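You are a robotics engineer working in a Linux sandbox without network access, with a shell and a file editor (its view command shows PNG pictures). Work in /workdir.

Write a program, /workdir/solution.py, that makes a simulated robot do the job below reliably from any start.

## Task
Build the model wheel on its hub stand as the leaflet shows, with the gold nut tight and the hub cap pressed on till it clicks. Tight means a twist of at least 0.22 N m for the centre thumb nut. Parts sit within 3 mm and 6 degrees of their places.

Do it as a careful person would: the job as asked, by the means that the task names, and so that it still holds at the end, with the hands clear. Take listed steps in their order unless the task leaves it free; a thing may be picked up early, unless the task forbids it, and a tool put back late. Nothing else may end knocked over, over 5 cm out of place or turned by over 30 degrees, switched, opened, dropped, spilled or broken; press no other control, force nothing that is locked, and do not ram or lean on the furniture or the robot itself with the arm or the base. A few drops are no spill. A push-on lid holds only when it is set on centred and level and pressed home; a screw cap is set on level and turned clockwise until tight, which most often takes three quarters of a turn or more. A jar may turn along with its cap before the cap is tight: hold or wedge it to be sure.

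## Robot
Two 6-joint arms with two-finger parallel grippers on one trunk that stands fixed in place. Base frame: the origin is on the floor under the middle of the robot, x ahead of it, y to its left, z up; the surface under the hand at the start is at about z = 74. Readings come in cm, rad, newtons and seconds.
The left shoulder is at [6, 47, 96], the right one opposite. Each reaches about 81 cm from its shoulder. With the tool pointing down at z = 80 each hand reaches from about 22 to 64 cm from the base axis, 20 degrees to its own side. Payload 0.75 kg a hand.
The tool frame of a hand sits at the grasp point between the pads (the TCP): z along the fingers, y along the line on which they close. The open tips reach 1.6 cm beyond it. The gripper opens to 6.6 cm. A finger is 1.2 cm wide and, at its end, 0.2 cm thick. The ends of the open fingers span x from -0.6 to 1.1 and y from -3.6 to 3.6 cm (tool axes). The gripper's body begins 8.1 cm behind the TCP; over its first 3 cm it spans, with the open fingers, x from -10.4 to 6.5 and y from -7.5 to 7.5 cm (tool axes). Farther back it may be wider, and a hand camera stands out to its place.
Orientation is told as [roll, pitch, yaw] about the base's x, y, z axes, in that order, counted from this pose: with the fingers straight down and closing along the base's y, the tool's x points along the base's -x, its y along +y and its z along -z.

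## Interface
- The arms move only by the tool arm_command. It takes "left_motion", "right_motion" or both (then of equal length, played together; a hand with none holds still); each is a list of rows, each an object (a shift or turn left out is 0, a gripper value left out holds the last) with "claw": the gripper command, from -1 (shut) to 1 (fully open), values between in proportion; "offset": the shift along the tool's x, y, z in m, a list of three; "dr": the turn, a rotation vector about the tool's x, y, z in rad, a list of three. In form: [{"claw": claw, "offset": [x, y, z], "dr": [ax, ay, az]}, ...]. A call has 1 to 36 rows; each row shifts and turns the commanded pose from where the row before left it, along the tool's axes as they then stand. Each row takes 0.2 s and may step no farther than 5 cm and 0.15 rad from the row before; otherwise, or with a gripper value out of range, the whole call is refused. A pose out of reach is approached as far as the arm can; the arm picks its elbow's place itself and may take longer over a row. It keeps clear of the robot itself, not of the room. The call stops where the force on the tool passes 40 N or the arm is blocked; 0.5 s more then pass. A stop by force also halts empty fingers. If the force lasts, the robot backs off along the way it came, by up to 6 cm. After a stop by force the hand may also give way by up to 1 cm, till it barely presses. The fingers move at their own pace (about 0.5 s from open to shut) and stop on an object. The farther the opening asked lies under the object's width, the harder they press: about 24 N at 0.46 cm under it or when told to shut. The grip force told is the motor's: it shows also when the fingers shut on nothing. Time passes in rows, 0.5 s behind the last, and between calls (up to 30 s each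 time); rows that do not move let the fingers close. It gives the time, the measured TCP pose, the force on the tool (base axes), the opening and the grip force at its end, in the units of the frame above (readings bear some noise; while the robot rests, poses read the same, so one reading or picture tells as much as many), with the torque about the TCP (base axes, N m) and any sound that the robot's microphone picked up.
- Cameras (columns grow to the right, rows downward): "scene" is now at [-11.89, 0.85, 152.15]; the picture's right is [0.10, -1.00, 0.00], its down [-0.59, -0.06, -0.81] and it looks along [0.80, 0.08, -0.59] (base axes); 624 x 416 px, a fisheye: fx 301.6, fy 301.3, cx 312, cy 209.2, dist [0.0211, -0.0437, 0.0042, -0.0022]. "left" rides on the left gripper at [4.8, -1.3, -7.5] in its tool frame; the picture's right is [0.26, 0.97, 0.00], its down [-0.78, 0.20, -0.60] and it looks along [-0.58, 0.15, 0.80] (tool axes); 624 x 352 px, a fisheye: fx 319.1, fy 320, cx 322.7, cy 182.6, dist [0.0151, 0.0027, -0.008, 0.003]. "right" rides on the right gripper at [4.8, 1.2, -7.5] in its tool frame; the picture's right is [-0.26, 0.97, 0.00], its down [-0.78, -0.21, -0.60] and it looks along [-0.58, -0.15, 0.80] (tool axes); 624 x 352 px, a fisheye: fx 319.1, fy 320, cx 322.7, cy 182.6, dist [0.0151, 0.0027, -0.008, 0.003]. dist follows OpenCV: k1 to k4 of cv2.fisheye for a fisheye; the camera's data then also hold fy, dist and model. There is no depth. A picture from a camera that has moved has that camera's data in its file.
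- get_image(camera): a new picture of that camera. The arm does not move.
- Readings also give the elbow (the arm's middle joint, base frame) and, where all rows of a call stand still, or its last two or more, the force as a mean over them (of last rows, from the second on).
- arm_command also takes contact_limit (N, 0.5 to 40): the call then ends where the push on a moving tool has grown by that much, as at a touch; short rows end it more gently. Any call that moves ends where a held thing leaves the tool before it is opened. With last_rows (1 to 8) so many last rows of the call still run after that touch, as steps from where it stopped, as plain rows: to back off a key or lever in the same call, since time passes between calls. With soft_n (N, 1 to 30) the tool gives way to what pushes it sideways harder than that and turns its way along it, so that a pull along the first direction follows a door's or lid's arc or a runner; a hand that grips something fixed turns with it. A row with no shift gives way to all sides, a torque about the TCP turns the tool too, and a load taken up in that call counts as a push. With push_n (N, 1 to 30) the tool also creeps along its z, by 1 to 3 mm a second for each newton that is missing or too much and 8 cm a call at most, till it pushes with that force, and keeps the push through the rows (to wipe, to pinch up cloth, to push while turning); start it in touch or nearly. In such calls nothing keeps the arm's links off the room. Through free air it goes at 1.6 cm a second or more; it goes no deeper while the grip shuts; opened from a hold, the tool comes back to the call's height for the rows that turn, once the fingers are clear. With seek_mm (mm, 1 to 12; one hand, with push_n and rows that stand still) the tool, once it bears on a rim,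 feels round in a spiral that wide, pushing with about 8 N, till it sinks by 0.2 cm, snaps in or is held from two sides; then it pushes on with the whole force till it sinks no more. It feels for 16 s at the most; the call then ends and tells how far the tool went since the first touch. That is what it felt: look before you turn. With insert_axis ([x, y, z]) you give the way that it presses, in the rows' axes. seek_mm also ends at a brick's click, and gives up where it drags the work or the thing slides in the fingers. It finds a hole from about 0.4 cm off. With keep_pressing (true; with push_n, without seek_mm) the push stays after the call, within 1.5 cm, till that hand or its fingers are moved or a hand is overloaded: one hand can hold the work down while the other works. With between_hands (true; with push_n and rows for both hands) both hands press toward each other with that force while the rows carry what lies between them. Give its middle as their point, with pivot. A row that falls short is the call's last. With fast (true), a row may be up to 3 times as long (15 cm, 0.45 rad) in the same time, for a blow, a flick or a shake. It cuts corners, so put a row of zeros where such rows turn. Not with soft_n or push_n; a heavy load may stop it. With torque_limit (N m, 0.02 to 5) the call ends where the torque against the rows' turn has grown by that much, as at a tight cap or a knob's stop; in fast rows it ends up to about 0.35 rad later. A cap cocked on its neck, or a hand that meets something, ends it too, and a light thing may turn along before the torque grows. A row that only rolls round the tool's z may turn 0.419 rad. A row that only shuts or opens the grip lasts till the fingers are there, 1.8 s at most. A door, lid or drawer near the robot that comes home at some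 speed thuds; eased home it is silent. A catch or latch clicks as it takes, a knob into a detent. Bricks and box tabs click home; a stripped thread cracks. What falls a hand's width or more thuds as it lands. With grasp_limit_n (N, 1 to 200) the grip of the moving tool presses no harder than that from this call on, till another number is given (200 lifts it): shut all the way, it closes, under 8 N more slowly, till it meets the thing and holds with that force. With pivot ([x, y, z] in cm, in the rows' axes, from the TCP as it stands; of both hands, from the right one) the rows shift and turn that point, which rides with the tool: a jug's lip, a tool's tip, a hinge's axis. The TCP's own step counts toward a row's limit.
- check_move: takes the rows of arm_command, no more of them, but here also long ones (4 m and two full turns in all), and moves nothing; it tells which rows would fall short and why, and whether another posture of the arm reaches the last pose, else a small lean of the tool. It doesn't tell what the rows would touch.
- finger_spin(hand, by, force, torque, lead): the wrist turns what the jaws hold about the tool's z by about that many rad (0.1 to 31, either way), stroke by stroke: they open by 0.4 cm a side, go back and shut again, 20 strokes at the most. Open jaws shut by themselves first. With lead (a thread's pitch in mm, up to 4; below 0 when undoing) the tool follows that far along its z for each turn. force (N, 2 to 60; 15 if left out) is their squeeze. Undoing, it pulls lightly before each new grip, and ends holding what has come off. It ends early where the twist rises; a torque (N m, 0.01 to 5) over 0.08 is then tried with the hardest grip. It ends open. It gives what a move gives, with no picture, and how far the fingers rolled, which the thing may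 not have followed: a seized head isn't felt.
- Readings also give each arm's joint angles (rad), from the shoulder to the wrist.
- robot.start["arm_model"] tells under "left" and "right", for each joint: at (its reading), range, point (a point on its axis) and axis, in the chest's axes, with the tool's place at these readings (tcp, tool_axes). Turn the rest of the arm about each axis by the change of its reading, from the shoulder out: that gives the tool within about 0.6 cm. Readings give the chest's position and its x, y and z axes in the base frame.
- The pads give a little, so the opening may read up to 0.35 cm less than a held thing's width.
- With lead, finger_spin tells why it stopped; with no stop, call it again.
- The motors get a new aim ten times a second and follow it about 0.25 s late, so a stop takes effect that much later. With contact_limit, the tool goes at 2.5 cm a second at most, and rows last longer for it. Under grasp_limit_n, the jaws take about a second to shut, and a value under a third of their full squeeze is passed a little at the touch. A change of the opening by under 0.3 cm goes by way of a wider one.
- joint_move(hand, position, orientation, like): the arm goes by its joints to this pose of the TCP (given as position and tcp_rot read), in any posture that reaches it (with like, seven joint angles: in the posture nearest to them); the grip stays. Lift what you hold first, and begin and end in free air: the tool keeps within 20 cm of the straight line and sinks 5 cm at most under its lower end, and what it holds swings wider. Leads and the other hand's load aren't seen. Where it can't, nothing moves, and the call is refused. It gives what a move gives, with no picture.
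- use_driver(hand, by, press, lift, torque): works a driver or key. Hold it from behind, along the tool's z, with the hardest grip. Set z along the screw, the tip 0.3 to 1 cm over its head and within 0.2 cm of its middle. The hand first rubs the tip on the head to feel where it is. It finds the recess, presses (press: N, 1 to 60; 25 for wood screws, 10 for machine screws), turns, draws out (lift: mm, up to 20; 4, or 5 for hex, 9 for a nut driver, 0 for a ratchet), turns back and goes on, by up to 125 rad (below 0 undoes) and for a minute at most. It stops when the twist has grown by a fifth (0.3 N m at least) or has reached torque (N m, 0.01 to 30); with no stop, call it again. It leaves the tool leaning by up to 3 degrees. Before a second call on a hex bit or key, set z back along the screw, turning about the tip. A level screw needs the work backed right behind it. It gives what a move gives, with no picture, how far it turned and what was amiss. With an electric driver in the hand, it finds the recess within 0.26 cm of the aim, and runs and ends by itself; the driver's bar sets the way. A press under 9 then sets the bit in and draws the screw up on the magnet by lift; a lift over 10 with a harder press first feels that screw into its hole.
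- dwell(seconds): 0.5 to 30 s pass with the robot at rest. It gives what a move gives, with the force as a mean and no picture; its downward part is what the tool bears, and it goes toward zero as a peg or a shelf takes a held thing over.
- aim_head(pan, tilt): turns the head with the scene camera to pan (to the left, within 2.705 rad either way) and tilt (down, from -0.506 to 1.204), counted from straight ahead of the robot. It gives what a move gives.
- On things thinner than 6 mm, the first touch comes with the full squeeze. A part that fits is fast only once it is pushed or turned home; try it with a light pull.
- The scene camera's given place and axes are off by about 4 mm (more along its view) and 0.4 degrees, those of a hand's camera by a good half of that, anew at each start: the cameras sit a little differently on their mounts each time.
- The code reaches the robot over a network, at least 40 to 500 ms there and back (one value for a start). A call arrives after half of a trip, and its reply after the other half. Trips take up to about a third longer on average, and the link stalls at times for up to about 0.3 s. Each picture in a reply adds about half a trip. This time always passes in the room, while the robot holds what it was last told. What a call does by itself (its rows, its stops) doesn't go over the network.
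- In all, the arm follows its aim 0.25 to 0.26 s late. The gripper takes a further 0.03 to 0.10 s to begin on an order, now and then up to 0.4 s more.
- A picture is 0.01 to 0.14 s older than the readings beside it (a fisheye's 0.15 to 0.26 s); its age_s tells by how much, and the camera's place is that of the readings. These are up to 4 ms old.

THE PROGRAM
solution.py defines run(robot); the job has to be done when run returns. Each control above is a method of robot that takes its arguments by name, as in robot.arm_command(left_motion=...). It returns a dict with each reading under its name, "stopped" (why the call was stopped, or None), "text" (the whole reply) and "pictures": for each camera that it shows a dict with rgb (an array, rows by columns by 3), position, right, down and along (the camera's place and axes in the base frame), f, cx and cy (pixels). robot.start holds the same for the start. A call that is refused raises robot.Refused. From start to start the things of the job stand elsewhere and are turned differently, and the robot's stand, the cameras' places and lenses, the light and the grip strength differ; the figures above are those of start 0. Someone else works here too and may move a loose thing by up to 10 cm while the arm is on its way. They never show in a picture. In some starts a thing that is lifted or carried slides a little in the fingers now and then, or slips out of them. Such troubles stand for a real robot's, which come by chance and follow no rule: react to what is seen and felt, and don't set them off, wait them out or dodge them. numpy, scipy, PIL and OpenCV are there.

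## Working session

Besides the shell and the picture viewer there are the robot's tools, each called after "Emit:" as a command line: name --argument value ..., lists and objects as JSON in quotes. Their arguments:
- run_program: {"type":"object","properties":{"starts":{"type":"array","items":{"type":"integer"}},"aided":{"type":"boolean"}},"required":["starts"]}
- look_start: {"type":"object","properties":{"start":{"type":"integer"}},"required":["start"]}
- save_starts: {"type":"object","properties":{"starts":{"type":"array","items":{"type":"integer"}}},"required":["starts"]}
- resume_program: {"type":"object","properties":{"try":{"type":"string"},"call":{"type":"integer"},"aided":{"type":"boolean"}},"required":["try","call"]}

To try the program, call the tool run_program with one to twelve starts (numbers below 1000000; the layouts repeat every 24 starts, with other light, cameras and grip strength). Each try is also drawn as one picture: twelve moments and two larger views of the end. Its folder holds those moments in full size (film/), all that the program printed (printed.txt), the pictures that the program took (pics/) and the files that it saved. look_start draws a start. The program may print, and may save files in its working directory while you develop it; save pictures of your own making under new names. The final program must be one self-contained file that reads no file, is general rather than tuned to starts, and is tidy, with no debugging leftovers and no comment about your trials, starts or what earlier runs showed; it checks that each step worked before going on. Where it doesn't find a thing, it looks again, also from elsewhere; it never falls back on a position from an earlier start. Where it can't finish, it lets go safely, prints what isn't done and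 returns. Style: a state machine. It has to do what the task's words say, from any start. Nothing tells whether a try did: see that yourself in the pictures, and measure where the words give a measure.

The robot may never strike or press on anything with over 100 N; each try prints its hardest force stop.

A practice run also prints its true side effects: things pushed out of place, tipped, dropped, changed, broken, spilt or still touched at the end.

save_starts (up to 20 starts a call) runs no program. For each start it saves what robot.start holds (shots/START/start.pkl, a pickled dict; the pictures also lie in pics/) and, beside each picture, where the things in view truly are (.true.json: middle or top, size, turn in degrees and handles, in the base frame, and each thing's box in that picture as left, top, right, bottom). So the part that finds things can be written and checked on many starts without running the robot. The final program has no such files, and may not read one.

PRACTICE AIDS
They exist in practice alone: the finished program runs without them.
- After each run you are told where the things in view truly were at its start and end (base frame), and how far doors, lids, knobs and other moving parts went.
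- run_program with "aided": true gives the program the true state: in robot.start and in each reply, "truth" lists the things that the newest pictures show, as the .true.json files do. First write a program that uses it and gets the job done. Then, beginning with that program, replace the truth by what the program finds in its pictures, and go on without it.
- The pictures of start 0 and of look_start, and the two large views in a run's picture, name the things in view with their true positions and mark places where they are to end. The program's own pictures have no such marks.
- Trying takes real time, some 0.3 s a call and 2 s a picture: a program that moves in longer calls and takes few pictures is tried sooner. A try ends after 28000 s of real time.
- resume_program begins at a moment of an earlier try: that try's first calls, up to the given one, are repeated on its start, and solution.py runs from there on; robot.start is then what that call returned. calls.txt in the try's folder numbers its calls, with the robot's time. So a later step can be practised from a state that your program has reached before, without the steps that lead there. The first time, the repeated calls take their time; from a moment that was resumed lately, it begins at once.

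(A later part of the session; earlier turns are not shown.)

```bash
cd /workdir && wc -l src/*.py && cat src/g_job.py
```

```text
   361 src/a_base.py
   248 src/b_vision.py
   279 src/c_world.py
   291 src/d_plan.py
   167 src/e_arm.py
   366 src/f_find.py
   674 src/g_job.py
  2386 total
# ------------------------------------------------------------------------------------------------ job

STEPS = ("disc", "caliper", "rim", "tyre", "spacer", "nut") + 5 * ("insert",) + ("cap",)
NEEDED = Counter(STEPS + ("stand",))
PARKING = {hand: shift(33, SHOULDER[hand][1], 108) @ FINGERS_DOWN for hand in HANDS}
HEAD_AIMS = ((0.0, 0.9), (0.05, 1.0))
# Where the hands look for what the head doesn't find: all over the mat, and at and behind the wheel.
SWEEP = np.array([(x, y, 1.2) for x in (-12, 13) for y in (0, -21, 21, -42, 42)])
WHEEL_SWEEP = np.array([(0, 0, 5), (8.5, 8.5, 0.5), (8.5, -8.5, 0.5)])
SEARCH_ROUND = len(HEAD_AIMS) + len(SWEEP) + len(WHEEL_SWEEP)
NUDGES = np.r_[np.zeros((2, 2)), polygon(0.13, 4)[[0, 2, 1, 3]]]
# How a part can swing in the fingers, and how an insert can perch with one edge on the rim instead of in it.
SWINGS = ry(np.radians([14, -14, 26, -26, 38, -38, 52, -52]))
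PERCHES = [turned_about(edge, turn, np.eye(4)) for edge, turn in (
    ((1.4, 0, 0), ry(0.26)), ((1.4, 0, 0), ry(0.5)), ((-1.45, 0, 0), ry(-0.26)), ((-1.45, 0, 0), ry(-0.5)),
    ((0, -3, 0), rx(0.16)), ((0, 3, 0), rx(-0.16)))]
THREAD_LEAD, NUT_OPENING = 0.2, 4.7
# In N m: the twist asked for, the room left for errors in one reading of it, and the twist aimed at.
TIGHT, TWIST_MARGIN, TIGHTENING = 0.22, 0.14, 0.44
MOST_SETBACKS, MOST_TURNS = 9, 8.5
STAND_SLID = Doubt("stand", sigmas([0.001, 0.001, 0.08], [0.9, 0.9, 0.01]), content=0.55, fewest=60)


class Job:
    """The state machine: each state is a method that does one thing, checks it and returns the next state."""

    def __init__(self, robot):
        self.robot, self.world = robot, World(robot.start)
        self.arms = {hand: Arm(robot, self.world, hand) for hand in HANDS}
        self.arm = self.name = self.planner = self.stroke = None
        self.plan = NO_PLAN
        self.built, self.misleading, self.twists, self.cleared = [], [], [], set()
        self.setbacks, self.failures = Counter(), Counter()
        self.searches = self.reviews = self.sighted = self.tries = 0
        self.last_place = np.zeros(3)
        self.held_width = self.turns = 0.0
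        self.snug = self.shaken = self.quitting = False

    def run(self):
        state = self.search
        while state:
            state = self.advance(state)

    def advance(self, state):
        try:
            return state()
        except (Trouble, self.robot.Refused) as trouble:
            print(f"{state.__name__}: {trouble}")
            self.setbacks[len(self.built)] += 1
            self.failures[self.name] += 1
            if self.arm:
                self.world.mishaps[self.arm.hand].append(self.arm.goal)
            excess = self.setbacks[len(self.built)] - MOST_SETBACKS
            self.quitting |= excess >= 0
            return self.recover if excess < 3 else self.finish

    # Helpers

    @property
    def body(self):
        return self.world.bodies[self.name]

    @property
    def seat(self):
        return SEATS[self.body.kind]

    def remaining(self):
        return list((Counter(STEPS) - Counter(self.world.bodies[name].kind for name in self.built)).elements())

    def loose(self):
        return [name for name, body in self.world.bodies.items() if body.kind in SEATS and name not in self.built]

    def open_turns(self):
        """The turns about the axle at which a seat is still free for the part."""
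        taken = [self.misfit(name)[0] for name in self.built if self.world.bodies[name].kind == self.body.kind]
        return [turn for turn in self.seat.turns if not any(np.allclose(rz(turn) @ self.seat.place, T) for T in taken)]

    def misfit(self, name):
        """A part's nearest seat, and the part's shift and angle from it."""
        body = self.world.bodies[name]
        seat = SEATS[body.kind]
        T = inverse(self.world.pose(seat.base)) @ self.world.pose(name)
        yaw = np.arctan2(T[1, 0] - T[0, 1], T[0, 0] + T[1, 1])
        target = rz(yaw if seat.turns is ANY_TURN else min(seat.turns, key=lambda turn: abs(wrap(turn - yaw)))) @ seat.place
        return target, T[:3, 3] - target[:3, 3], norm(twist_of(inverse(target) @ T)[:3])

    @property
    def height(self):
        """How far the part is over its seat."""
        return self.misfit(self.name)[1][2]

    def tight(self):
        """Whether the nut has borne enough twist: once with the whole margin, or several times with a share of it."""
        return any(twist > TIGHT + TWIST_MARGIN / times for times, twist in enumerate(sorted(self.twists, reverse=True), 1))

    def seated(self):
        """Whether the part is home; the nut has to be tight and the cap to have clicked."""
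        _, offset, angle = self.misfit(self.name)
        if self.body.kind in ("nut", "cap"):
            return self.engaged() and (self.tight() if self.body.kind == "nut" else self.world.latched)
        return norm(offset[:2]) < 0.3 and abs(offset[2]) < 0.27 and angle < 0.09

    def engaged(self):
        """Whether the part is at least on its way down to its seat."""
        _, offset, angle = self.misfit(self.name)
        return norm(offset[:2]) < 0.7 and -0.5 < offset[2] < self.seat.entry + 0.7 and angle < 0.35

    def park(self, arm):
        if norm(twist_of(inverse(PARKING[arm.hand]) @ arm.tool)) > 4:
            arm.travel(PARKING[arm.hand], MAX_OPENING)

    def use(self, hand):
        if self.arm not in (None, self.arms[hand]):
            self.park(self.arm)
        self.arm = self.arms[hand]
        return self.arm

    def picture(self, camera):
        return self.world.view(camera, self.robot.get_image(camera=camera)["pictures"][camera])

    def look(self, *doubt):
        """Corrects the model by the working hand's camera; the part may have shifted as the doubt says, if given."""
        view = self.picture(self.arm.hand)
        self.world.track_doubting(view, ([STAND_SLID] if self.built else []) + ([Doubt(self.name, *doubt)] if doubt else []))
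        return view

    def jostle(self, amount=1.0):
        """Allows for the stand's sliding under a touch."""
        self.world.loosen("stand", amount * sigmas([0.0, 0.0, 0.005], [0.03, 0.03, 0.0]))

    def go_and_face(self, point, distance, earlier=(), without=()):
        """Brings a hand's camera to face a point: the better hand, or the same one again for another view."""
        hands = [self.arm.hand] if earlier else HANDS
        options = {hand: viewpoint(self.world, hand, point, distance, [view.eye for view in earlier], without) for hand in hands}
        hand = min(hands, key=lambda h: options[h][1] + 0.02 * norm(point - SHOULDER[h]) - 0.5 * (self.arms[h] is self.arm))
        if not np.isfinite(options[hand][1]):
            raise Trouble("no camera can be brought to the place")
        self.use(hand).travel(options[hand][0], MAX_OPENING)

    def face_part(self, earlier):
        self.go_and_face(self.world.middle(self.name), 17 + self.body.shape.radius, earlier, [self.name])

    def face_wheel(self, earlier):
        self.go_and_face(apply(self.world.pose("stand"), 5 * UP), 24, earlier, self.built + ["stand"])

    def add_missing(self, view):
        """Takes the likeliest sightings of things that the model lacks into it, as unsure things."""
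        world = self.world
        for kinds in [[kind] for kind in CIRCLES] + list(SMALL.values()):
            lacking = NEEDED - Counter(body.kind for body in world.bodies.values())
            count, large = sum(lacking[kind] for kind in kinds), kinds[0] in CIRCLES
            if not count:
                continue
            found = spot_large(world, view, kinds[0]) if large else spot_small(world, view, SHAPES[kinds[0]].tone)
            if kinds == ["spacer"] and "tyre" in self.built and view.camera in HANDS:
                found += spot_on_wheel(world, view)
            found = [s._replace(score=s.score - 0.25 * sum(kind in kinds and norm(s.pose[:3, 3] - place) < 3
                                                           for kind, place in self.misleading)) for s in found]
            for sighting in sorted(found, key=lambda s: -s.score)[:count]:
                if sighting.score > (FAIR_MATCH if large else 0.25):
                    self.sighted += 1
                    name = sighting.kind if large else f"{sighting.kind} {self.sighted}"
                    level = sigmas([0.003, 0.003, 0.05], [0.3, 0.3, 0.02])
                    world.put(name, sighting.kind, sighting.pose, level if name == "stand" else sigmas(0.03 if large else 0.15, 0.35), "mat")

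    def forget_part(self):
        self.last_place = self.world.middle(self.name)
        del self.world.bodies[self.name]

    def dismiss_part(self):
        """Forgets a thing that may have been mistaken for a part, and distrusts its place from now on."""
        self.misleading.append((self.body.kind, self.world.pose(self.name)[:3, 3]))
        self.forget_part()

    def holding(self):
        return self.arm.opening > self.held_width - min(0.6 * self.held_width, 1.2)

    def check_load(self):
        """Makes sure that the part is still in the fingers, and sees how it sits there now."""
        if not self.holding():
            raise Trouble(f"the {self.body.kind} has left the fingers")
        pad = inverse(self.body.local) @ shift(*PAD)
        self.world.loosen(self.name, sigmas([0.004, 0.012, 0.006], [0.025, 0.01, 0.025]), pad)
        self.look(sigmas([0.04, 0.2, 0.06], [0.35, 0.04, 0.35]), pad, SWINGS)

    def carrying_to(self, T):
        return T @ inverse(self.body.local)

    def over_seat(self, height, nudge=(0, 0)):
        return self.carrying_to(self.world.pose(self.seat.base) @ shift(*nudge, height) @ self.plan.target)

    def target_reachable(self):
        tool = self.over_seat(self.seat.rest) if self.plan.final else self.carrying_to(self.plan.target)
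        return np.isfinite(reaching(self.world, self.arm.hand, tool[None])[1]
                           + crowding(self.world, tool[None], self.arm.opening, [self.name], 0.25))[0]

    def offset(self):
        return apply(inverse(self.world.pose(self.seat.base)), self.world.pose(self.name)[:3, 3]) - self.plan.target[:3, 3]

    def lifted(self):
        """The tool's pose straight above, where its load is off the ground or, as far as the arm reaches, off the stand."""
        T, body = self.world.pose(self.name), self.body
        near = norm((T - self.world.pose("stand"))[:2, 3]) < 7.5 + 0.8 * body.shape.radius * (body.kind in CIRCLES)
        lowest = self.height + apply(T, body.shape.corners)[:, 2].min() - T[2, 3]
        rises = np.linspace(2.0, max(2.0, near * (clear_height(body.kind) - lowest)), 6)
        tools = np.array([shift(z=rise) @ self.arm.tool for rise in rises])
        return tools[np.sum(self.world.postures(self.arm.hand, tools[1:])[:, 2] > 0.25)]

    def let_go(self, parent):
        self.world.attach(self.name, parent)
        self.arm.grip(self.plan.width + 0.7)
        self.arm.line(self.arm.tool @ shift(z=-HOVER))

    def put_on_seat(self, height, sigma):
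        T = self.world.pose(self.seat.base) @ shift(z=height) @ self.misfit(self.name)[0]
        self.world.put(self.name, self.body.kind, T, sigma, self.seat.base).sure = True

    def lowered(self):
        return self.offset()[2] < self.seat.rest + 0.45

    def at_nut(self, turn, rise=0.0):
        """The tool's pose on the nut at a turn about the axle."""
        return self.world.pose("stand") @ self.seat.place @ shift(z=max(self.height, 0) + rise) @ rz(turn) @ self.stroke.grasp

    def first_flats(self):
        """The turn nearest to the stroke's beginning at which the fingers face two flats of the nut."""
        T = self.body.local
        return self.stroke.first - (self.stroke.first - np.arctan2(T[1, 0], T[0, 0]) - PI / 12) % (PI / 6)

    def hand_turn(self):
        """The turn about the axle at which the hand stands in its stroke."""
        T, middle = inverse(self.world.pose("stand")) @ self.arm.tool @ inverse(self.stroke.grasp), (self.stroke.first + self.stroke.last) / 2
        return middle + wrap(np.arctan2(T[1, 0], T[0, 0]) - middle)

    def about_axle(self, angle, rise=0.0):
        stand = self.world.pose("stand")
        return stand @ shift(z=rise) @ rz(angle) @ inverse(stand)

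    def swing(self, tools, **options):
        arm = self.arm
        arm.follow(arm.paced(np.array([arm.joints] + [self.world.readings_for(arm.hand, T) for T in tools]), 20), **options)

    def leave_nut(self, start):
        """Opens the fingers on the nut, and notes how far it has gone since the hand stood at the turn start."""
        turn = self.hand_turn()
        height = max(self.height - THREAD_LEAD * (start - turn) / (2 * PI), 0)
        self.turns += max(start - turn, 0.8) / (2 * PI)
        self.world.put(self.name, "nut", self.world.pose("stand") @ self.seat.place @ shift(z=height) @ rz(turn + PI / 12),
                       sigmas([0.004, 0.004, 0.04], [0.02, 0.02, 0.08]), "stand").sure = True
        self.jostle()
        self.arm.grip(NUT_OPENING)

    # States

    def search(self):
        """Looks for what is missing: over the whole table with the head, then part by part with the hands."""
        world = self.world
        round_, turn = divmod(self.searches, SEARCH_ROUND)
        self.searches += 1
        if round_ > 1:
            print(f"the {self.remaining()[0] if 'stand' in world.bodies else 'stand'} wasn't found")
            return self.finish
        if turn < len(HEAD_AIMS) or "mat" not in world.bodies:
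            for arm in sorted(self.arms.values(), key=lambda arm: arm is not self.arm):
                self.park(arm)
            pan, tilt = HEAD_AIMS[turn % len(HEAD_AIMS)]
            self.robot.aim_head(pan=pan + (0.4 * np.sin(turn) if turn >= len(HEAD_AIMS) else 0), tilt=tilt)
            view = self.picture("scene")
            if "mat" not in world.bodies:
                T = find_mat(view)
                if T is None:
                    return self.search
                world.put("mat", "mat", T, sigmas([0.001, 0.001, 0.03], [1, 1, 0.02])).sure = True
            world.track(view)
            world.balance(view)
            if world.leaflet is None:
                world.leaflet = find_leaflet(world, view)
        else:
            hub = world.pose("stand" if "stand" in world.bodies else "mat")[:3, 3]
            points = np.r_[apply(world.pose("mat"), SWEEP), hub + WHEEL_SWEEP]
            self.go_and_face(points[np.argsort(norm(points - self.last_place))[turn - len(HEAD_AIMS)]], 28)
            view = self.look()
        self.add_missing(view)
        return self.choose

    def choose(self):
        """Decides which part to deal with next."""
        bodies = self.world.bodies
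        if self.quitting:
            return self.finish
        if "stand" not in bodies:
            return self.search
< truncated lines 302-383 >
...es[self.name] % 3 == 2:
            self.dismiss_part()
        raise Trouble(f"no way to take the {kind}")

    def pick(self):
        """Looks once more from just above the part, takes it and checks the grip."""
        world, plan = self.world, self.plan
        arm = self.use(plan.hand)

        def tool(back=0.0):
            return skewed(world.pose(self.name) @ plan.grasp, plan.skew) @ shift(z=-back)

        roomy = gaps(world, tool(HOVER)[None], OPEN_HAND).min() > 0.6
        arm.travel(tool(HOVER), MAX_OPENING if roomy else plan.opening)
        self.look(sigmas(0.08, 0.5))
        if (self.body.seen < FAIR_MATCH / min(1 + self.failures[self.name], 2.5)
                or np.isinf(crowding(world, tool()[None], plan.opening, (), self.planner.leeway + 0.2))):
            self.body.sure = False
            raise Trouble(f"the {self.body.kind} doesn't lie as it did")
        arm.line(tool(1.5), opening=plan.opening)
        for back in (0.6, 0.0, 0.0):
            arm.line(tool(back), 3)
            miss = apply(inverse(tool()) @ arm.tool, PAD) - PAD
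            if norm(miss) < 0.17 or miss[2] < -back - 0.6:
                break
        if miss[2] < -0.45 or norm(miss) > 0.7:
            self.body.sure = False
            raise Trouble(f"the fingers met something over the {self.body.kind}")
        arm.grip(0)
        self.held_width = arm.opening
        if abs(arm.opening - plan.width + 0.1) > 0.36:
            self.body.sure = False
            raise Trouble(f"the grip on the {self.body.kind} is {arm.opening:.1f} cm wide")
        pinch = inverse(arm.tool) @ tool()
        middle = apply(pinch, PAD)
        centred = shift(y=-middle[1]) @ turned_about(middle, aligning(pinch[:3, 1], [0, 1, 0]), pinch)
        world.put(self.name, self.body.kind, arm.tool @ centred @ inverse(plan.grasp), np.zeros(6), plan.hand).sure = True
        world.loosen(self.name, sigmas([0.02, 0.03, 0.03], [0.08, 0.05, 0.08]) * (1 + 3 * norm(plan.skew)), plan.grasp @ shift(*PAD))
        self.tries = 0
        if plan.final and self.engaged():
            self.plan = plan._replace(target=self.misfit(self.name)[0])
            return self.fit
        return self.carry

    def carry(self):
        """Takes the part to just over its target, and changes the target if the part has slid too far for it."""
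        leave = self.lifted()
        self.world.latched &= self.body.kind != "cap"
        for _ in range(3):
            plan = self.plan if self.target_reachable() else self.planner.as_held(self.plan, self.plan.final)
            if not np.isfinite(plan.cost):
                break
            self.plan = plan
            above = self.over_seat(clear_height(self.body.kind)) if plan.final else self.carrying_to(shift(z=1.5) @ plan.target)
            self.arm.travel(above, leave=leave)
            self.check_load()
            if self.target_reachable():
                return self.fit if plan.final else self.set_down
            leave = None
        raise Trouble(f"the {self.body.kind} sits badly in the fingers")

    def set_down(self):
        arm = self.arm
        arm.line(self.carrying_to(shift(z=0.5) @ self.plan.target))
        arm.line(self.carrying_to(shift(z=-0.15) @ self.plan.target), 3, touching=True)
        arm.relax()
        self.let_go("mat")
        shape, T = self.body.shape, self.plan.target
        if T[2, 2] > 0.45:  # it tips back onto its foot
            T = shift(*self.world.middle(self.name)[:2], MAT_Z) @ aligning(T[:3, 2], UP) @ pose(T[:3, :3]) @ shift(*-shape.middle[:2])
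        self.world.put(self.name, self.body.kind, T, sigmas(0.03 if shape.radius > 4 else 0.15, 0.35), "mat")
        return self.choose

    def fit(self):
        """Lowers the part onto its seat. Where it catches, it feels for the way in or is tried a little to one side."""
        arm, seat, kind = self.arm, self.seat, self.body.kind
        if self.tries == len(NUDGES):
            self.shaken = True
            raise Trouble(f"the {kind} doesn't go home")
        nudge, bottom = NUDGES[self.tries], seat.rest - (0.0 if kind == "tyre" else 0.4)
        self.tries += 1
        if self.offset()[2] < seat.entry + 0.6:
            arm.line(shift(z=seat.entry + 1.0 - self.offset()[2]) @ arm.tool)
        arm.line(self.over_seat(seat.entry + 0.7, nudge), 4)
        self.check_load()
        for height in seat.entry + np.array([0.45, 0.35, 0.25]):
            arm.line(self.over_seat(height, nudge), 3)
            if norm(self.offset()[:2] - nudge) < 0.05:
                break
        while height > bottom and self.offset()[2] < height + 0.45:
            height = max(height - 0.9, bottom)
            arm.line(self.over_seat(height, nudge), 2.5, touching=True)
        seeking = self.tries > seat.patience and not self.lowered()
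        if seeking:
            arm.push(8, 3, seek_mm=3)
        self.jostle(3 if seeking else 1)
        self.check_load()
        if self.lowered():
            return self.press if kind == "cap" else self.release
        return self.fit if self.target_reachable() else self.carry

    def screw(self):
        """Brings the hand that can best turn the nut over it; a snug nut needs only a short stroke."""
        self.stroke = best_stroke(self.world, 1.3 if self.snug else 4.5)
        if np.isinf(self.stroke.cost):
            raise Trouble("no way to turn the nut")
        self.use(self.stroke.hand).travel(self.at_nut(self.first_flats()) @ shift(z=-2.0), NUT_OPENING)
        return self.take_nut

    def take_nut(self):
        """Takes the nut by two flats at the beginning of a stroke."""
        arm = self.arm
        self.look(sigmas([0.02, 0.02, 0.15], [0.03, 0.03, 0.3]))
        if self.turns > MOST_TURNS and self.height < 0.3 and not self.snug:
            return self.take_off
        if self.turns > 2 * MOST_TURNS or not self.engaged() or self.body.seen < 0.25 and self.body.shown > 30:
            self.body.sure = False
            raise Trouble("the nut doesn't go down its thread")
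        goal = self.at_nut(self.first_flats())
        for _ in range(4):
            if norm(apply(goal, PAD) - apply(arm.tool, PAD)) > 0.15 or angle_between(goal[:3, 1], arm.tool[:3, 1]) > 0.05:
                arm.line(goal, 4)
        arm.grip(0)
        self.held_width = arm.opening
        if abs(arm.opening - 3.35) > 0.3:
            raise Trouble(f"the grip on the nut is {arm.opening:.1f} cm wide")
        return self.tighten if self.snug else self.turn_nut

    def take_off(self):
        """A nut that turns without biting is upside down: plans its way to the mat, where it can be turned over."""
        self.arm.line(self.arm.tool @ shift(z=-HOVER))
        self.planner, flip = Planner(self.world, self.name, self.seat.turns), overturned(self.body.shape)
        plan = self.planner.aside()
        if not np.isfinite(plan.cost):
            raise Trouble("no way to take the nut off")
        self.plan = plan._replace(grasp=flip @ plan.grasp, target=plan.target @ flip)
        self.body.local = self.body.local @ flip
        return self.pick

    def turn_nut(self):
        """Turns the nut by one stroke, or until it resists, and takes the open hand back."""
        arm, start = self.arm, self.hand_turn()
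        try:
            self.swing([self.about_axle(angle, THREAD_LEAD * angle / (2 * PI) - 0.15) @ arm.tool
                        for angle in np.linspace(0, self.stroke.last - start, 30)], touching=True, torque_limit=0.15)
        except Stopped:
            if not any(word in str(arm.reply["stopped"]) for word in ("torque", "held thing")):
                raise
            self.snug = self.height < 0.55
        arm.relax()
        self.leave_nut(start)
        if self.snug:
            arm.line(arm.tool @ shift(z=-2.0))
            return self.screw
        turns = np.linspace(self.hand_turn(), self.first_flats(), 30)
        self.swing([self.at_nut(turn, 0.35 * ease(k / 5)) for k, turn in enumerate(turns)])
        return self.take_nut

    def tighten(self):
        """Builds up the twist in small steps, reading it after each, until it is enough or the fingers slide round."""
        arm, start, twist = self.arm, self.hand_turn(), 0.0
        for _ in range(16):
            arm.strain_toward(self.about_axle(-0.055) @ arm.tool)
            twist = max(twist, arm.resistance())
            if twist > TIGHTENING or arm.opening > self.held_width + 0.05 or self.hand_turn() < self.stroke.last:
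                break
        self.leave_nut(start)
        self.snug, self.shaken = twist > 0.12, True
        arm.line(arm.tool @ shift(z=-HOVER))
        self.look(sigmas([0.02, 0.02, 0.15], [0.03, 0.03, 0.3]))
        if self.height > 0.45 and twist > TIGHT:
            self.snug = False
            raise Trouble("the nut binds before it is down")
        self.twists.append(twist)
        return self.accept if self.tight() else self.screw

    def press(self):
        """Presses the held cap on, ever harder, until it clicks."""
        for force in (9, 13, 19, 26):
            if not self.world.latched:
                self.arm.push(force, 8)
                self.jostle(force / 5)
        return self.release

    def tamp(self):
        """Presses a part that stands proud home with the shut fingertips, at its highest place."""
        world, kind = self.world, self.body.kind
        rim = apply(world.pose(self.name), at_height(polygon(8.1, 24), 3.4) if kind == "tyre" else [[0, 0, 1.57]])
        spot = rim[rim[:, 2].argmax()]
        turns = (rz(ANY_TURN)[:, None] @ ry(np.radians(np.arange(-45, 46, 7.5)))).reshape(-1, 4, 4)
        tools = shift(*spot) @ turns @ FINGERS_DOWN @ shift(*-FINGERTIP)
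        costs = {hand: judged(effort(world, hand, tools) + 4 * (1 + tools[:, 2, 2]), 40,
                              lambda i, _: crowding(world, shift(z=0.4) @ tools[i], 0, [self.name])) for hand in HANDS}
        hand = min(HANDS, key=lambda h: costs[h].min())
        if np.isinf(costs[hand].min()):
            raise Trouble(f"no way to press on the {kind}")
        arm, grip = self.use(hand), inverse(world.pose(self.name)) @ tools[costs[hand].argmin()]
        arm.travel(world.pose(self.name) @ grip @ shift(z=-HOVER), MAX_OPENING)
        self.look()
        arm.line(shift(z=1.0) @ world.pose(self.name) @ grip, opening=0)
        arm.line(world.pose(self.name) @ grip, 3, touching=True)
        for force in (12,) if kind == "tyre" else (12, 19, 28):
            if kind == "tyre" or not world.latched:
                arm.push(force, 12)
                self.jostle(force / 5)
        arm.line(shift(z=2.5) @ arm.tool)
        return self.verify

    def release(self):
        """Lets go of the part on its seat; a cap that has clicked is not eased first, which would pull at it."""
        kind = self.body.kind
        if kind != "cap":
            self.arm.relax()
        self.let_go(self.seat.base)
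        self.jostle(max(1, 3 * self.tries - 3))
        if kind == "nut":
            self.turns = 0.0
            self.put_on_seat(self.height, sigmas([0.01, 0.01, 0.05], [0.04, 0.04, 0.1]))
        return self.screw if kind == "nut" else self.verify

    def verify(self):
        """Sees whether the part sits on its seat now, adding up the evidence from up to three sides."""
        kind, views, findings, evidence = self.body.kind, [], [], 0.0
        play = 0.13 if kind in ("tyre", "insert", "caliper") else 0.05
        doubt = [sigmas([0.8 / (self.body.shape.radius + 4)] * 3, [0.25, 0.25, 0.7])]
        if kind == "insert":
            doubt = [sigmas(0.12, [0.3, 0.3, 0.2]), np.eye(4), PERCHES, 0.22]
        for _ in range(3):
            self.put_on_seat(0.0, sigmas([0.008, 0.008, 0.03], [play, play, 0.05]))
            self.face_part(views)
            views.append(self.look(*doubt))
            merit = self.world.merit(views[-1], self.name)
            findings.append((merit, self.body.local))
            evidence += merit - self.seat.fair if self.seated() else -0.25
            if evidence > 0.1 and self.seated():
                return self.accept
        merit, self.body.local = max(findings, key=lambda finding: finding[0])
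        self.body.sure, self.shaken = merit > FAIR_MATCH, True
        raise Trouble(f"the {kind} isn't home")

    def accept(self):
        self.world.attach(self.name, self.seat.base)
        self.built.append(self.name)
        self.searches = 0
        return self.choose

    def review(self):
        """Looks the finished wheel over from two sides, and takes up again what is no longer in its place."""
        world, views = self.world, []
        self.reviews += 1
        doubtful = {name for name in self.built if world.bodies[name].kind in ("tyre", "insert", "cap")}
        while doubtful and len(views) < 2:
            self.face_wheel(views)
            views.append(self.look())
            doubtful = {name for name in doubtful if world.merit(views[-1], name) < SEATS[world.bodies[name].kind].fair + 0.1}
        for name in doubtful:
            self.built.remove(name)
            self.failures[name] = 0
        return self.choose if doubtful else self.finish

    def recover(self):
        """Gets the hand clear after a setback; a part that it still holds is put down to be taken afresh."""
        world, arm, onward = self.world, self.arm, self.choose
        if arm is None:
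            return self.choose if "mat" in world.bodies else self.search
        if arm.load:
            arm.grip(0)
            if not self.holding():
                self.forget_part()
                self.searches, onward = 0, self.search
            elif self.body.kind in ("nut", "cap") and self.engaged() and self.height < self.seat.rest + 0.45:
                return self.release
            else:
                plan = self.planner.as_held(self.plan, False)
                if not np.isfinite(plan.cost):
                    raise Trouble(f"no place to put the {self.body.kind} down")
                self.plan = plan
                return self.carry
        if gaps(world, arm.tool[None], hand_points(arm.opening)).min() < 1.5:
            if arm.reply[arm.hand + "_finger_force"] > 5:
                arm.grip(arm.opening + 0.8)
            arm.line(shift(z=1.5) @ arm.tool @ shift(z=-2.5))
        return onward

    def finish(self):
        """Lets go of anything still held as low as it can, takes the hands away and reports."""
        for arm in sorted(self.arms.values(), key=lambda arm: arm is not self.arm):
            if arm.load:
                with suppress(Trouble, self.robot.Refused):
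                    arm.push(3, 36)
                    self.let_go("mat")
            with suppress(Trouble, self.robot.Refused):
                self.park(arm)
        if self.remaining():
            print("Not done:", ", ".join(self.remaining()))
        else:
            print(f"The wheel is built; the nut was tightened with {max(self.twists):.2f} N m and the cap clicked.")


def run(robot):
    Job(robot).run()
```

```bash
cd /workdir && cat runs/023_start107/printed.txt | tail -40; ls runs/023_start107 runs/023_start107/pics | head -100; cat runs/023_start107/calls.txt | head -70
```

```text
carry: the left arm stopped: stopped in row 5 (left hand): the force on the tool passed its limit at 40 N (the readings are from after the stop); the commanded pose is now the measured one
carry: the left arm stopped: stopped in row 5 (left hand): the force on the tool passed its limit at 40 N (the readings are from after the stop); the commanded pose is now the measured one
carry: the left arm stopped: stopped in row 5 (left hand): the force on the tool passed its limit at 40 N (the readings are from after the stop); the commanded pose is now the measured one
fit: the left arm can't reach there
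fit: the left arm can't reach there
carry: the disc sits badly in the fingers
verify: the disc isn't home
verify: the disc isn't home
verify: the disc isn't home
Not done: disc, caliper, rim, tyre, spacer, nut, insert, insert, insert, insert, insert, cap
runs/023_start107:
calls.txt
film
film.png
pics
printed.txt
solution.py

runs/023_start107/pics:
000_left.json
000_left.png
000_right.json
000_right.png
000_scene.json
000_scene.png
005_scene.json
005_scene.png
008_right.json
008_right.png
010_right.json
010_right.png
014_left.json
014_left.png
017_left.json
017_left.png
025_left.json
025_left.png
027_left.json
027_left.png
035_left.json
035_left.png
039_left.json
039_left.png
049_left.json
049_left.png
059_left.json
059_left.png
068_left.json
068_left.png
070_left.json
070_left.png
078_left.json
078_left.png
081_left.json
081_left.png
085_left.json
085_left.png
093_left.json
093_left.png
096_left.json
096_left.png
103_left.json
103_left.png
105_left.json
105_left.png
109_left.json
109_left.png
117_left.json
117_left.png
119_left.json
119_left.png
126_left.json
126_left.png
129_left.json
129_left.png
137_left.json
137_left.png
139_left.json
139_left.png
143_left.json
143_left.png
151_left.json
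151_left.png
153_left.json
153_left.png
160_left.json
160_left.png
162_left.json
162_left.png
170_left.json
170_left.png
173_left.json
173_left.png
180_left.json
180_left.png
186_left.json
186_left.png
188_left.json
188_left.png
191_left.json
191_left.png
193_left.json
193_left.png
196_right.json
196_right.png
204_right.json
204_right.png
206_right.json
206_right.png
214_right.json
1 3.6 s arm_command
2 6.9 s arm_command
3 8.5 s aim_head
4 8.9 s get_image
5 15.9 s arm_command
6 16.4 s get_image
7 19.6 s arm_command
8 20.0 s get_image
9 25.3 s arm_command
10 29.3 s arm_command
11 29.7 s get_image
12 33.1 s arm_command
13 33.5 s get_image
14 35.7 s arm_command
15 37.6 s arm_command
16 39.6 s arm_command
17 41.4 s arm_command
18 44.9 s arm_command
19 45.3 s get_image
20 49.4 s arm_command
21 49.8 s get_image
22 52.9 s arm_command
23 54.6 s arm_command
24 56.3 s arm_command
25 58.2 s arm_command
26 60.4 s arm_command
27 60.8 s get_image
28 64.1 s arm_command
29 66.0 s arm_command
30 66.4 s get_image
31 69.4 s arm_command
32 71.2 s arm_command
33 72.9 s arm_command
34 75.0 s arm_command
35 77.2 s arm_command
36 83.1 s arm_command
37 83.5 s get_image
38 86.8 s arm_command
39 88.0 s arm_command
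40 90.1 s arm_command
41 91.2 s arm_command
42 93.4 s arm_command
43 94.5 s arm_command
44 99.6 s arm_command
45 100.0 s get_image
46 103.0 s arm_command
47 104.7 s arm_command
48 106.0 s arm_command
49 107.3 s arm_command
50 109.5 s arm_command
51 112.1 s arm_command
52 112.5 s get_image
53 117.8 s arm_command
54 118.2 s get_image
55 120.6 s arm_command
56 122.5 s arm_command
57 124.2 s arm_command
58 126.1 s arm_command
59 129.6 s arm_command
60 130.1 s get_image
61 133.5 s arm_command
62 133.9 s get_image
63 136.2 s arm_command
64 141.1 s arm_command
65 141.5 s get_image
66 144.0 s arm_command
67 146.0 s arm_command
68 147.3 s arm_command
69 148.9 s arm_command
70 151.0 s arm_command
```

```bash
cd /workdir && sed -n 296,388p src/g_job.py
```

```text
        if self.shaken:
            return self.survey
        if not self.remaining():
            return self.review if self.reviews < 2 else self.finish
        kind = self.remaining()[0]
        if kind == "rim" and len(self.loose()) < len(self.remaining()) and self.searches < SEARCH_ROUND:
            return self.search
        for self.name in self.loose() if kind in ("rim", "tyre") else ():
            near = norm((self.world.pose(self.name) - self.world.pose("stand"))[:2, 3]) < 21
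            if near and self.body.kind not in CIRCLES and (self.name, kind) not in self.cleared:
                return self.make_way if self.body.sure else self.inspect
        names = [name for name in self.loose() if bodies[name].kind == kind]
        names = names or [name for name in self.loose() if not bodies[name].sure and {kind, bodies[name].kind} == set(SMALL[BLUE])]
        if not names:
            return self.search
        self.name = min(names, key=lambda name: (bodies[name].parent == "mat", self.failures[name] // 2, not bodies[name].sure))
        return self.prepare if self.body.sure else self.inspect

    def survey(self):
        """Looks at the whole wheel, which tightening or a caught part may have turned."""
        world, self.shaken = self.world, False
        world.loosen("stand", sigmas([0.0, 0.0, 0.04], [0.15, 0.15, 0.0]))
        if "rim" in self.built:
            world.loosen("rim", sigmas([0.0, 0.0, 0.025], 0.0))
        self.face_wheel([])
        self.look()
        return self.choose

    def inspect(self):
        """Looks closely at a thing, from several sides if need be, until it is clear how it lies."""
        world, views, sightings = self.world, [], []
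        for enough in (GOOD_MATCH, GOOD_MATCH, FAIR_MATCH):
            self.face_part(views)
            views.append(self.look(sigmas(0.08, 0.5)) if views else self.look())
            sightings.append(recognise(world, views[-2:], self.name))
            sighting = max(sightings[1:] or sightings, key=lambda s: s.score)
            if sighting.score > enough and (len(views) > 1 or plain(world, sighting) and sighting.kind not in ("stand", "cap")):
                turn = 0.012 if sighting.kind == "stand" else 0.04
                sigma = sigmas([0.003, 0.003, turn], [0.25, 0.25, 0.02]) if sighting.flat else sigmas(0.04, 0.2)
                world.put(self.name, sighting.kind, sighting.pose, sigma, self.body.parent).sure = True
                world.track(views[-1], self.name)
                return self.choose
            if len(views) > 1 and max(s.score for s in sightings) < 0.25:
                break
        print(f"inspect: no {self.body.kind} at the place where it was believed to be")
        self.dismiss_part()
        return self.search

    def make_way(self):
        """Moves a part aside if the finished wheel would shut it in."""
        later = self.world.copy()
        for kind in set(self.remaining()) & {"rim", "tyre"}:
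            later.put(kind, kind, later.pose("stand") @ SEATS[kind].place, np.zeros(6)).sure = True
        self.cleared.add((self.name, self.remaining()[0]))
        self.planner = Planner(later, self.name, self.seat.turns)
        if self.planner.best().cost < 5:
            return self.choose
        self.planner.world = self.world
        self.plan = self.planner.aside()
        return self.pick if np.isfinite(self.plan.cost) else self.choose

    def prepare(self):
        """Plans the way of the part to its seat."""
        world, kind = self.world, self.body.kind
        if self.seated():
            return self.accept if self.failures[self.name] else self.verify
        if self.engaged() and self.height < self.seat.entry - 0.4 and kind in ("tyre", "nut", "cap"):
            return self.screw if kind == "nut" else self.tamp
        for leeway in (0.0, 0.15):
            self.planner = Planner(world, self.name, self.open_turns(), leeway)
            self.plan = self.planner.best()
            if np.isfinite(self.plan.cost):
                return self.pick
            for name in self.loose():
                if not world.bodies[name].sure and norm(world.middle(name) - world.middle(self.name)) < 7 + world.bodies[name].shape.radius:
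                    self.name = name
                    return self.inspect
        self.body.sure = False
        if self.failures[self.name] % 3 == 2:
            self.dismiss_part()
        raise Trouble(f"no way to take the {kind}")

    def pick(self):
        """Looks once more from just above the part, takes it and checks the grip."""
        world, plan = self.world, self.plan
        arm = self.use(plan.hand)

        def tool(back=0.0):
            return skewed(world.pose(self.name) @ plan.grasp, plan.skew) @ shift(z=-back)

        roomy = gaps(world, tool(HOVER)[None], OPEN_HAND).min() > 0.6
        arm.travel(tool(HOVER), MAX_OPENING if roomy else plan.opening)
        self.look(sigmas(0.08, 0.5))
```

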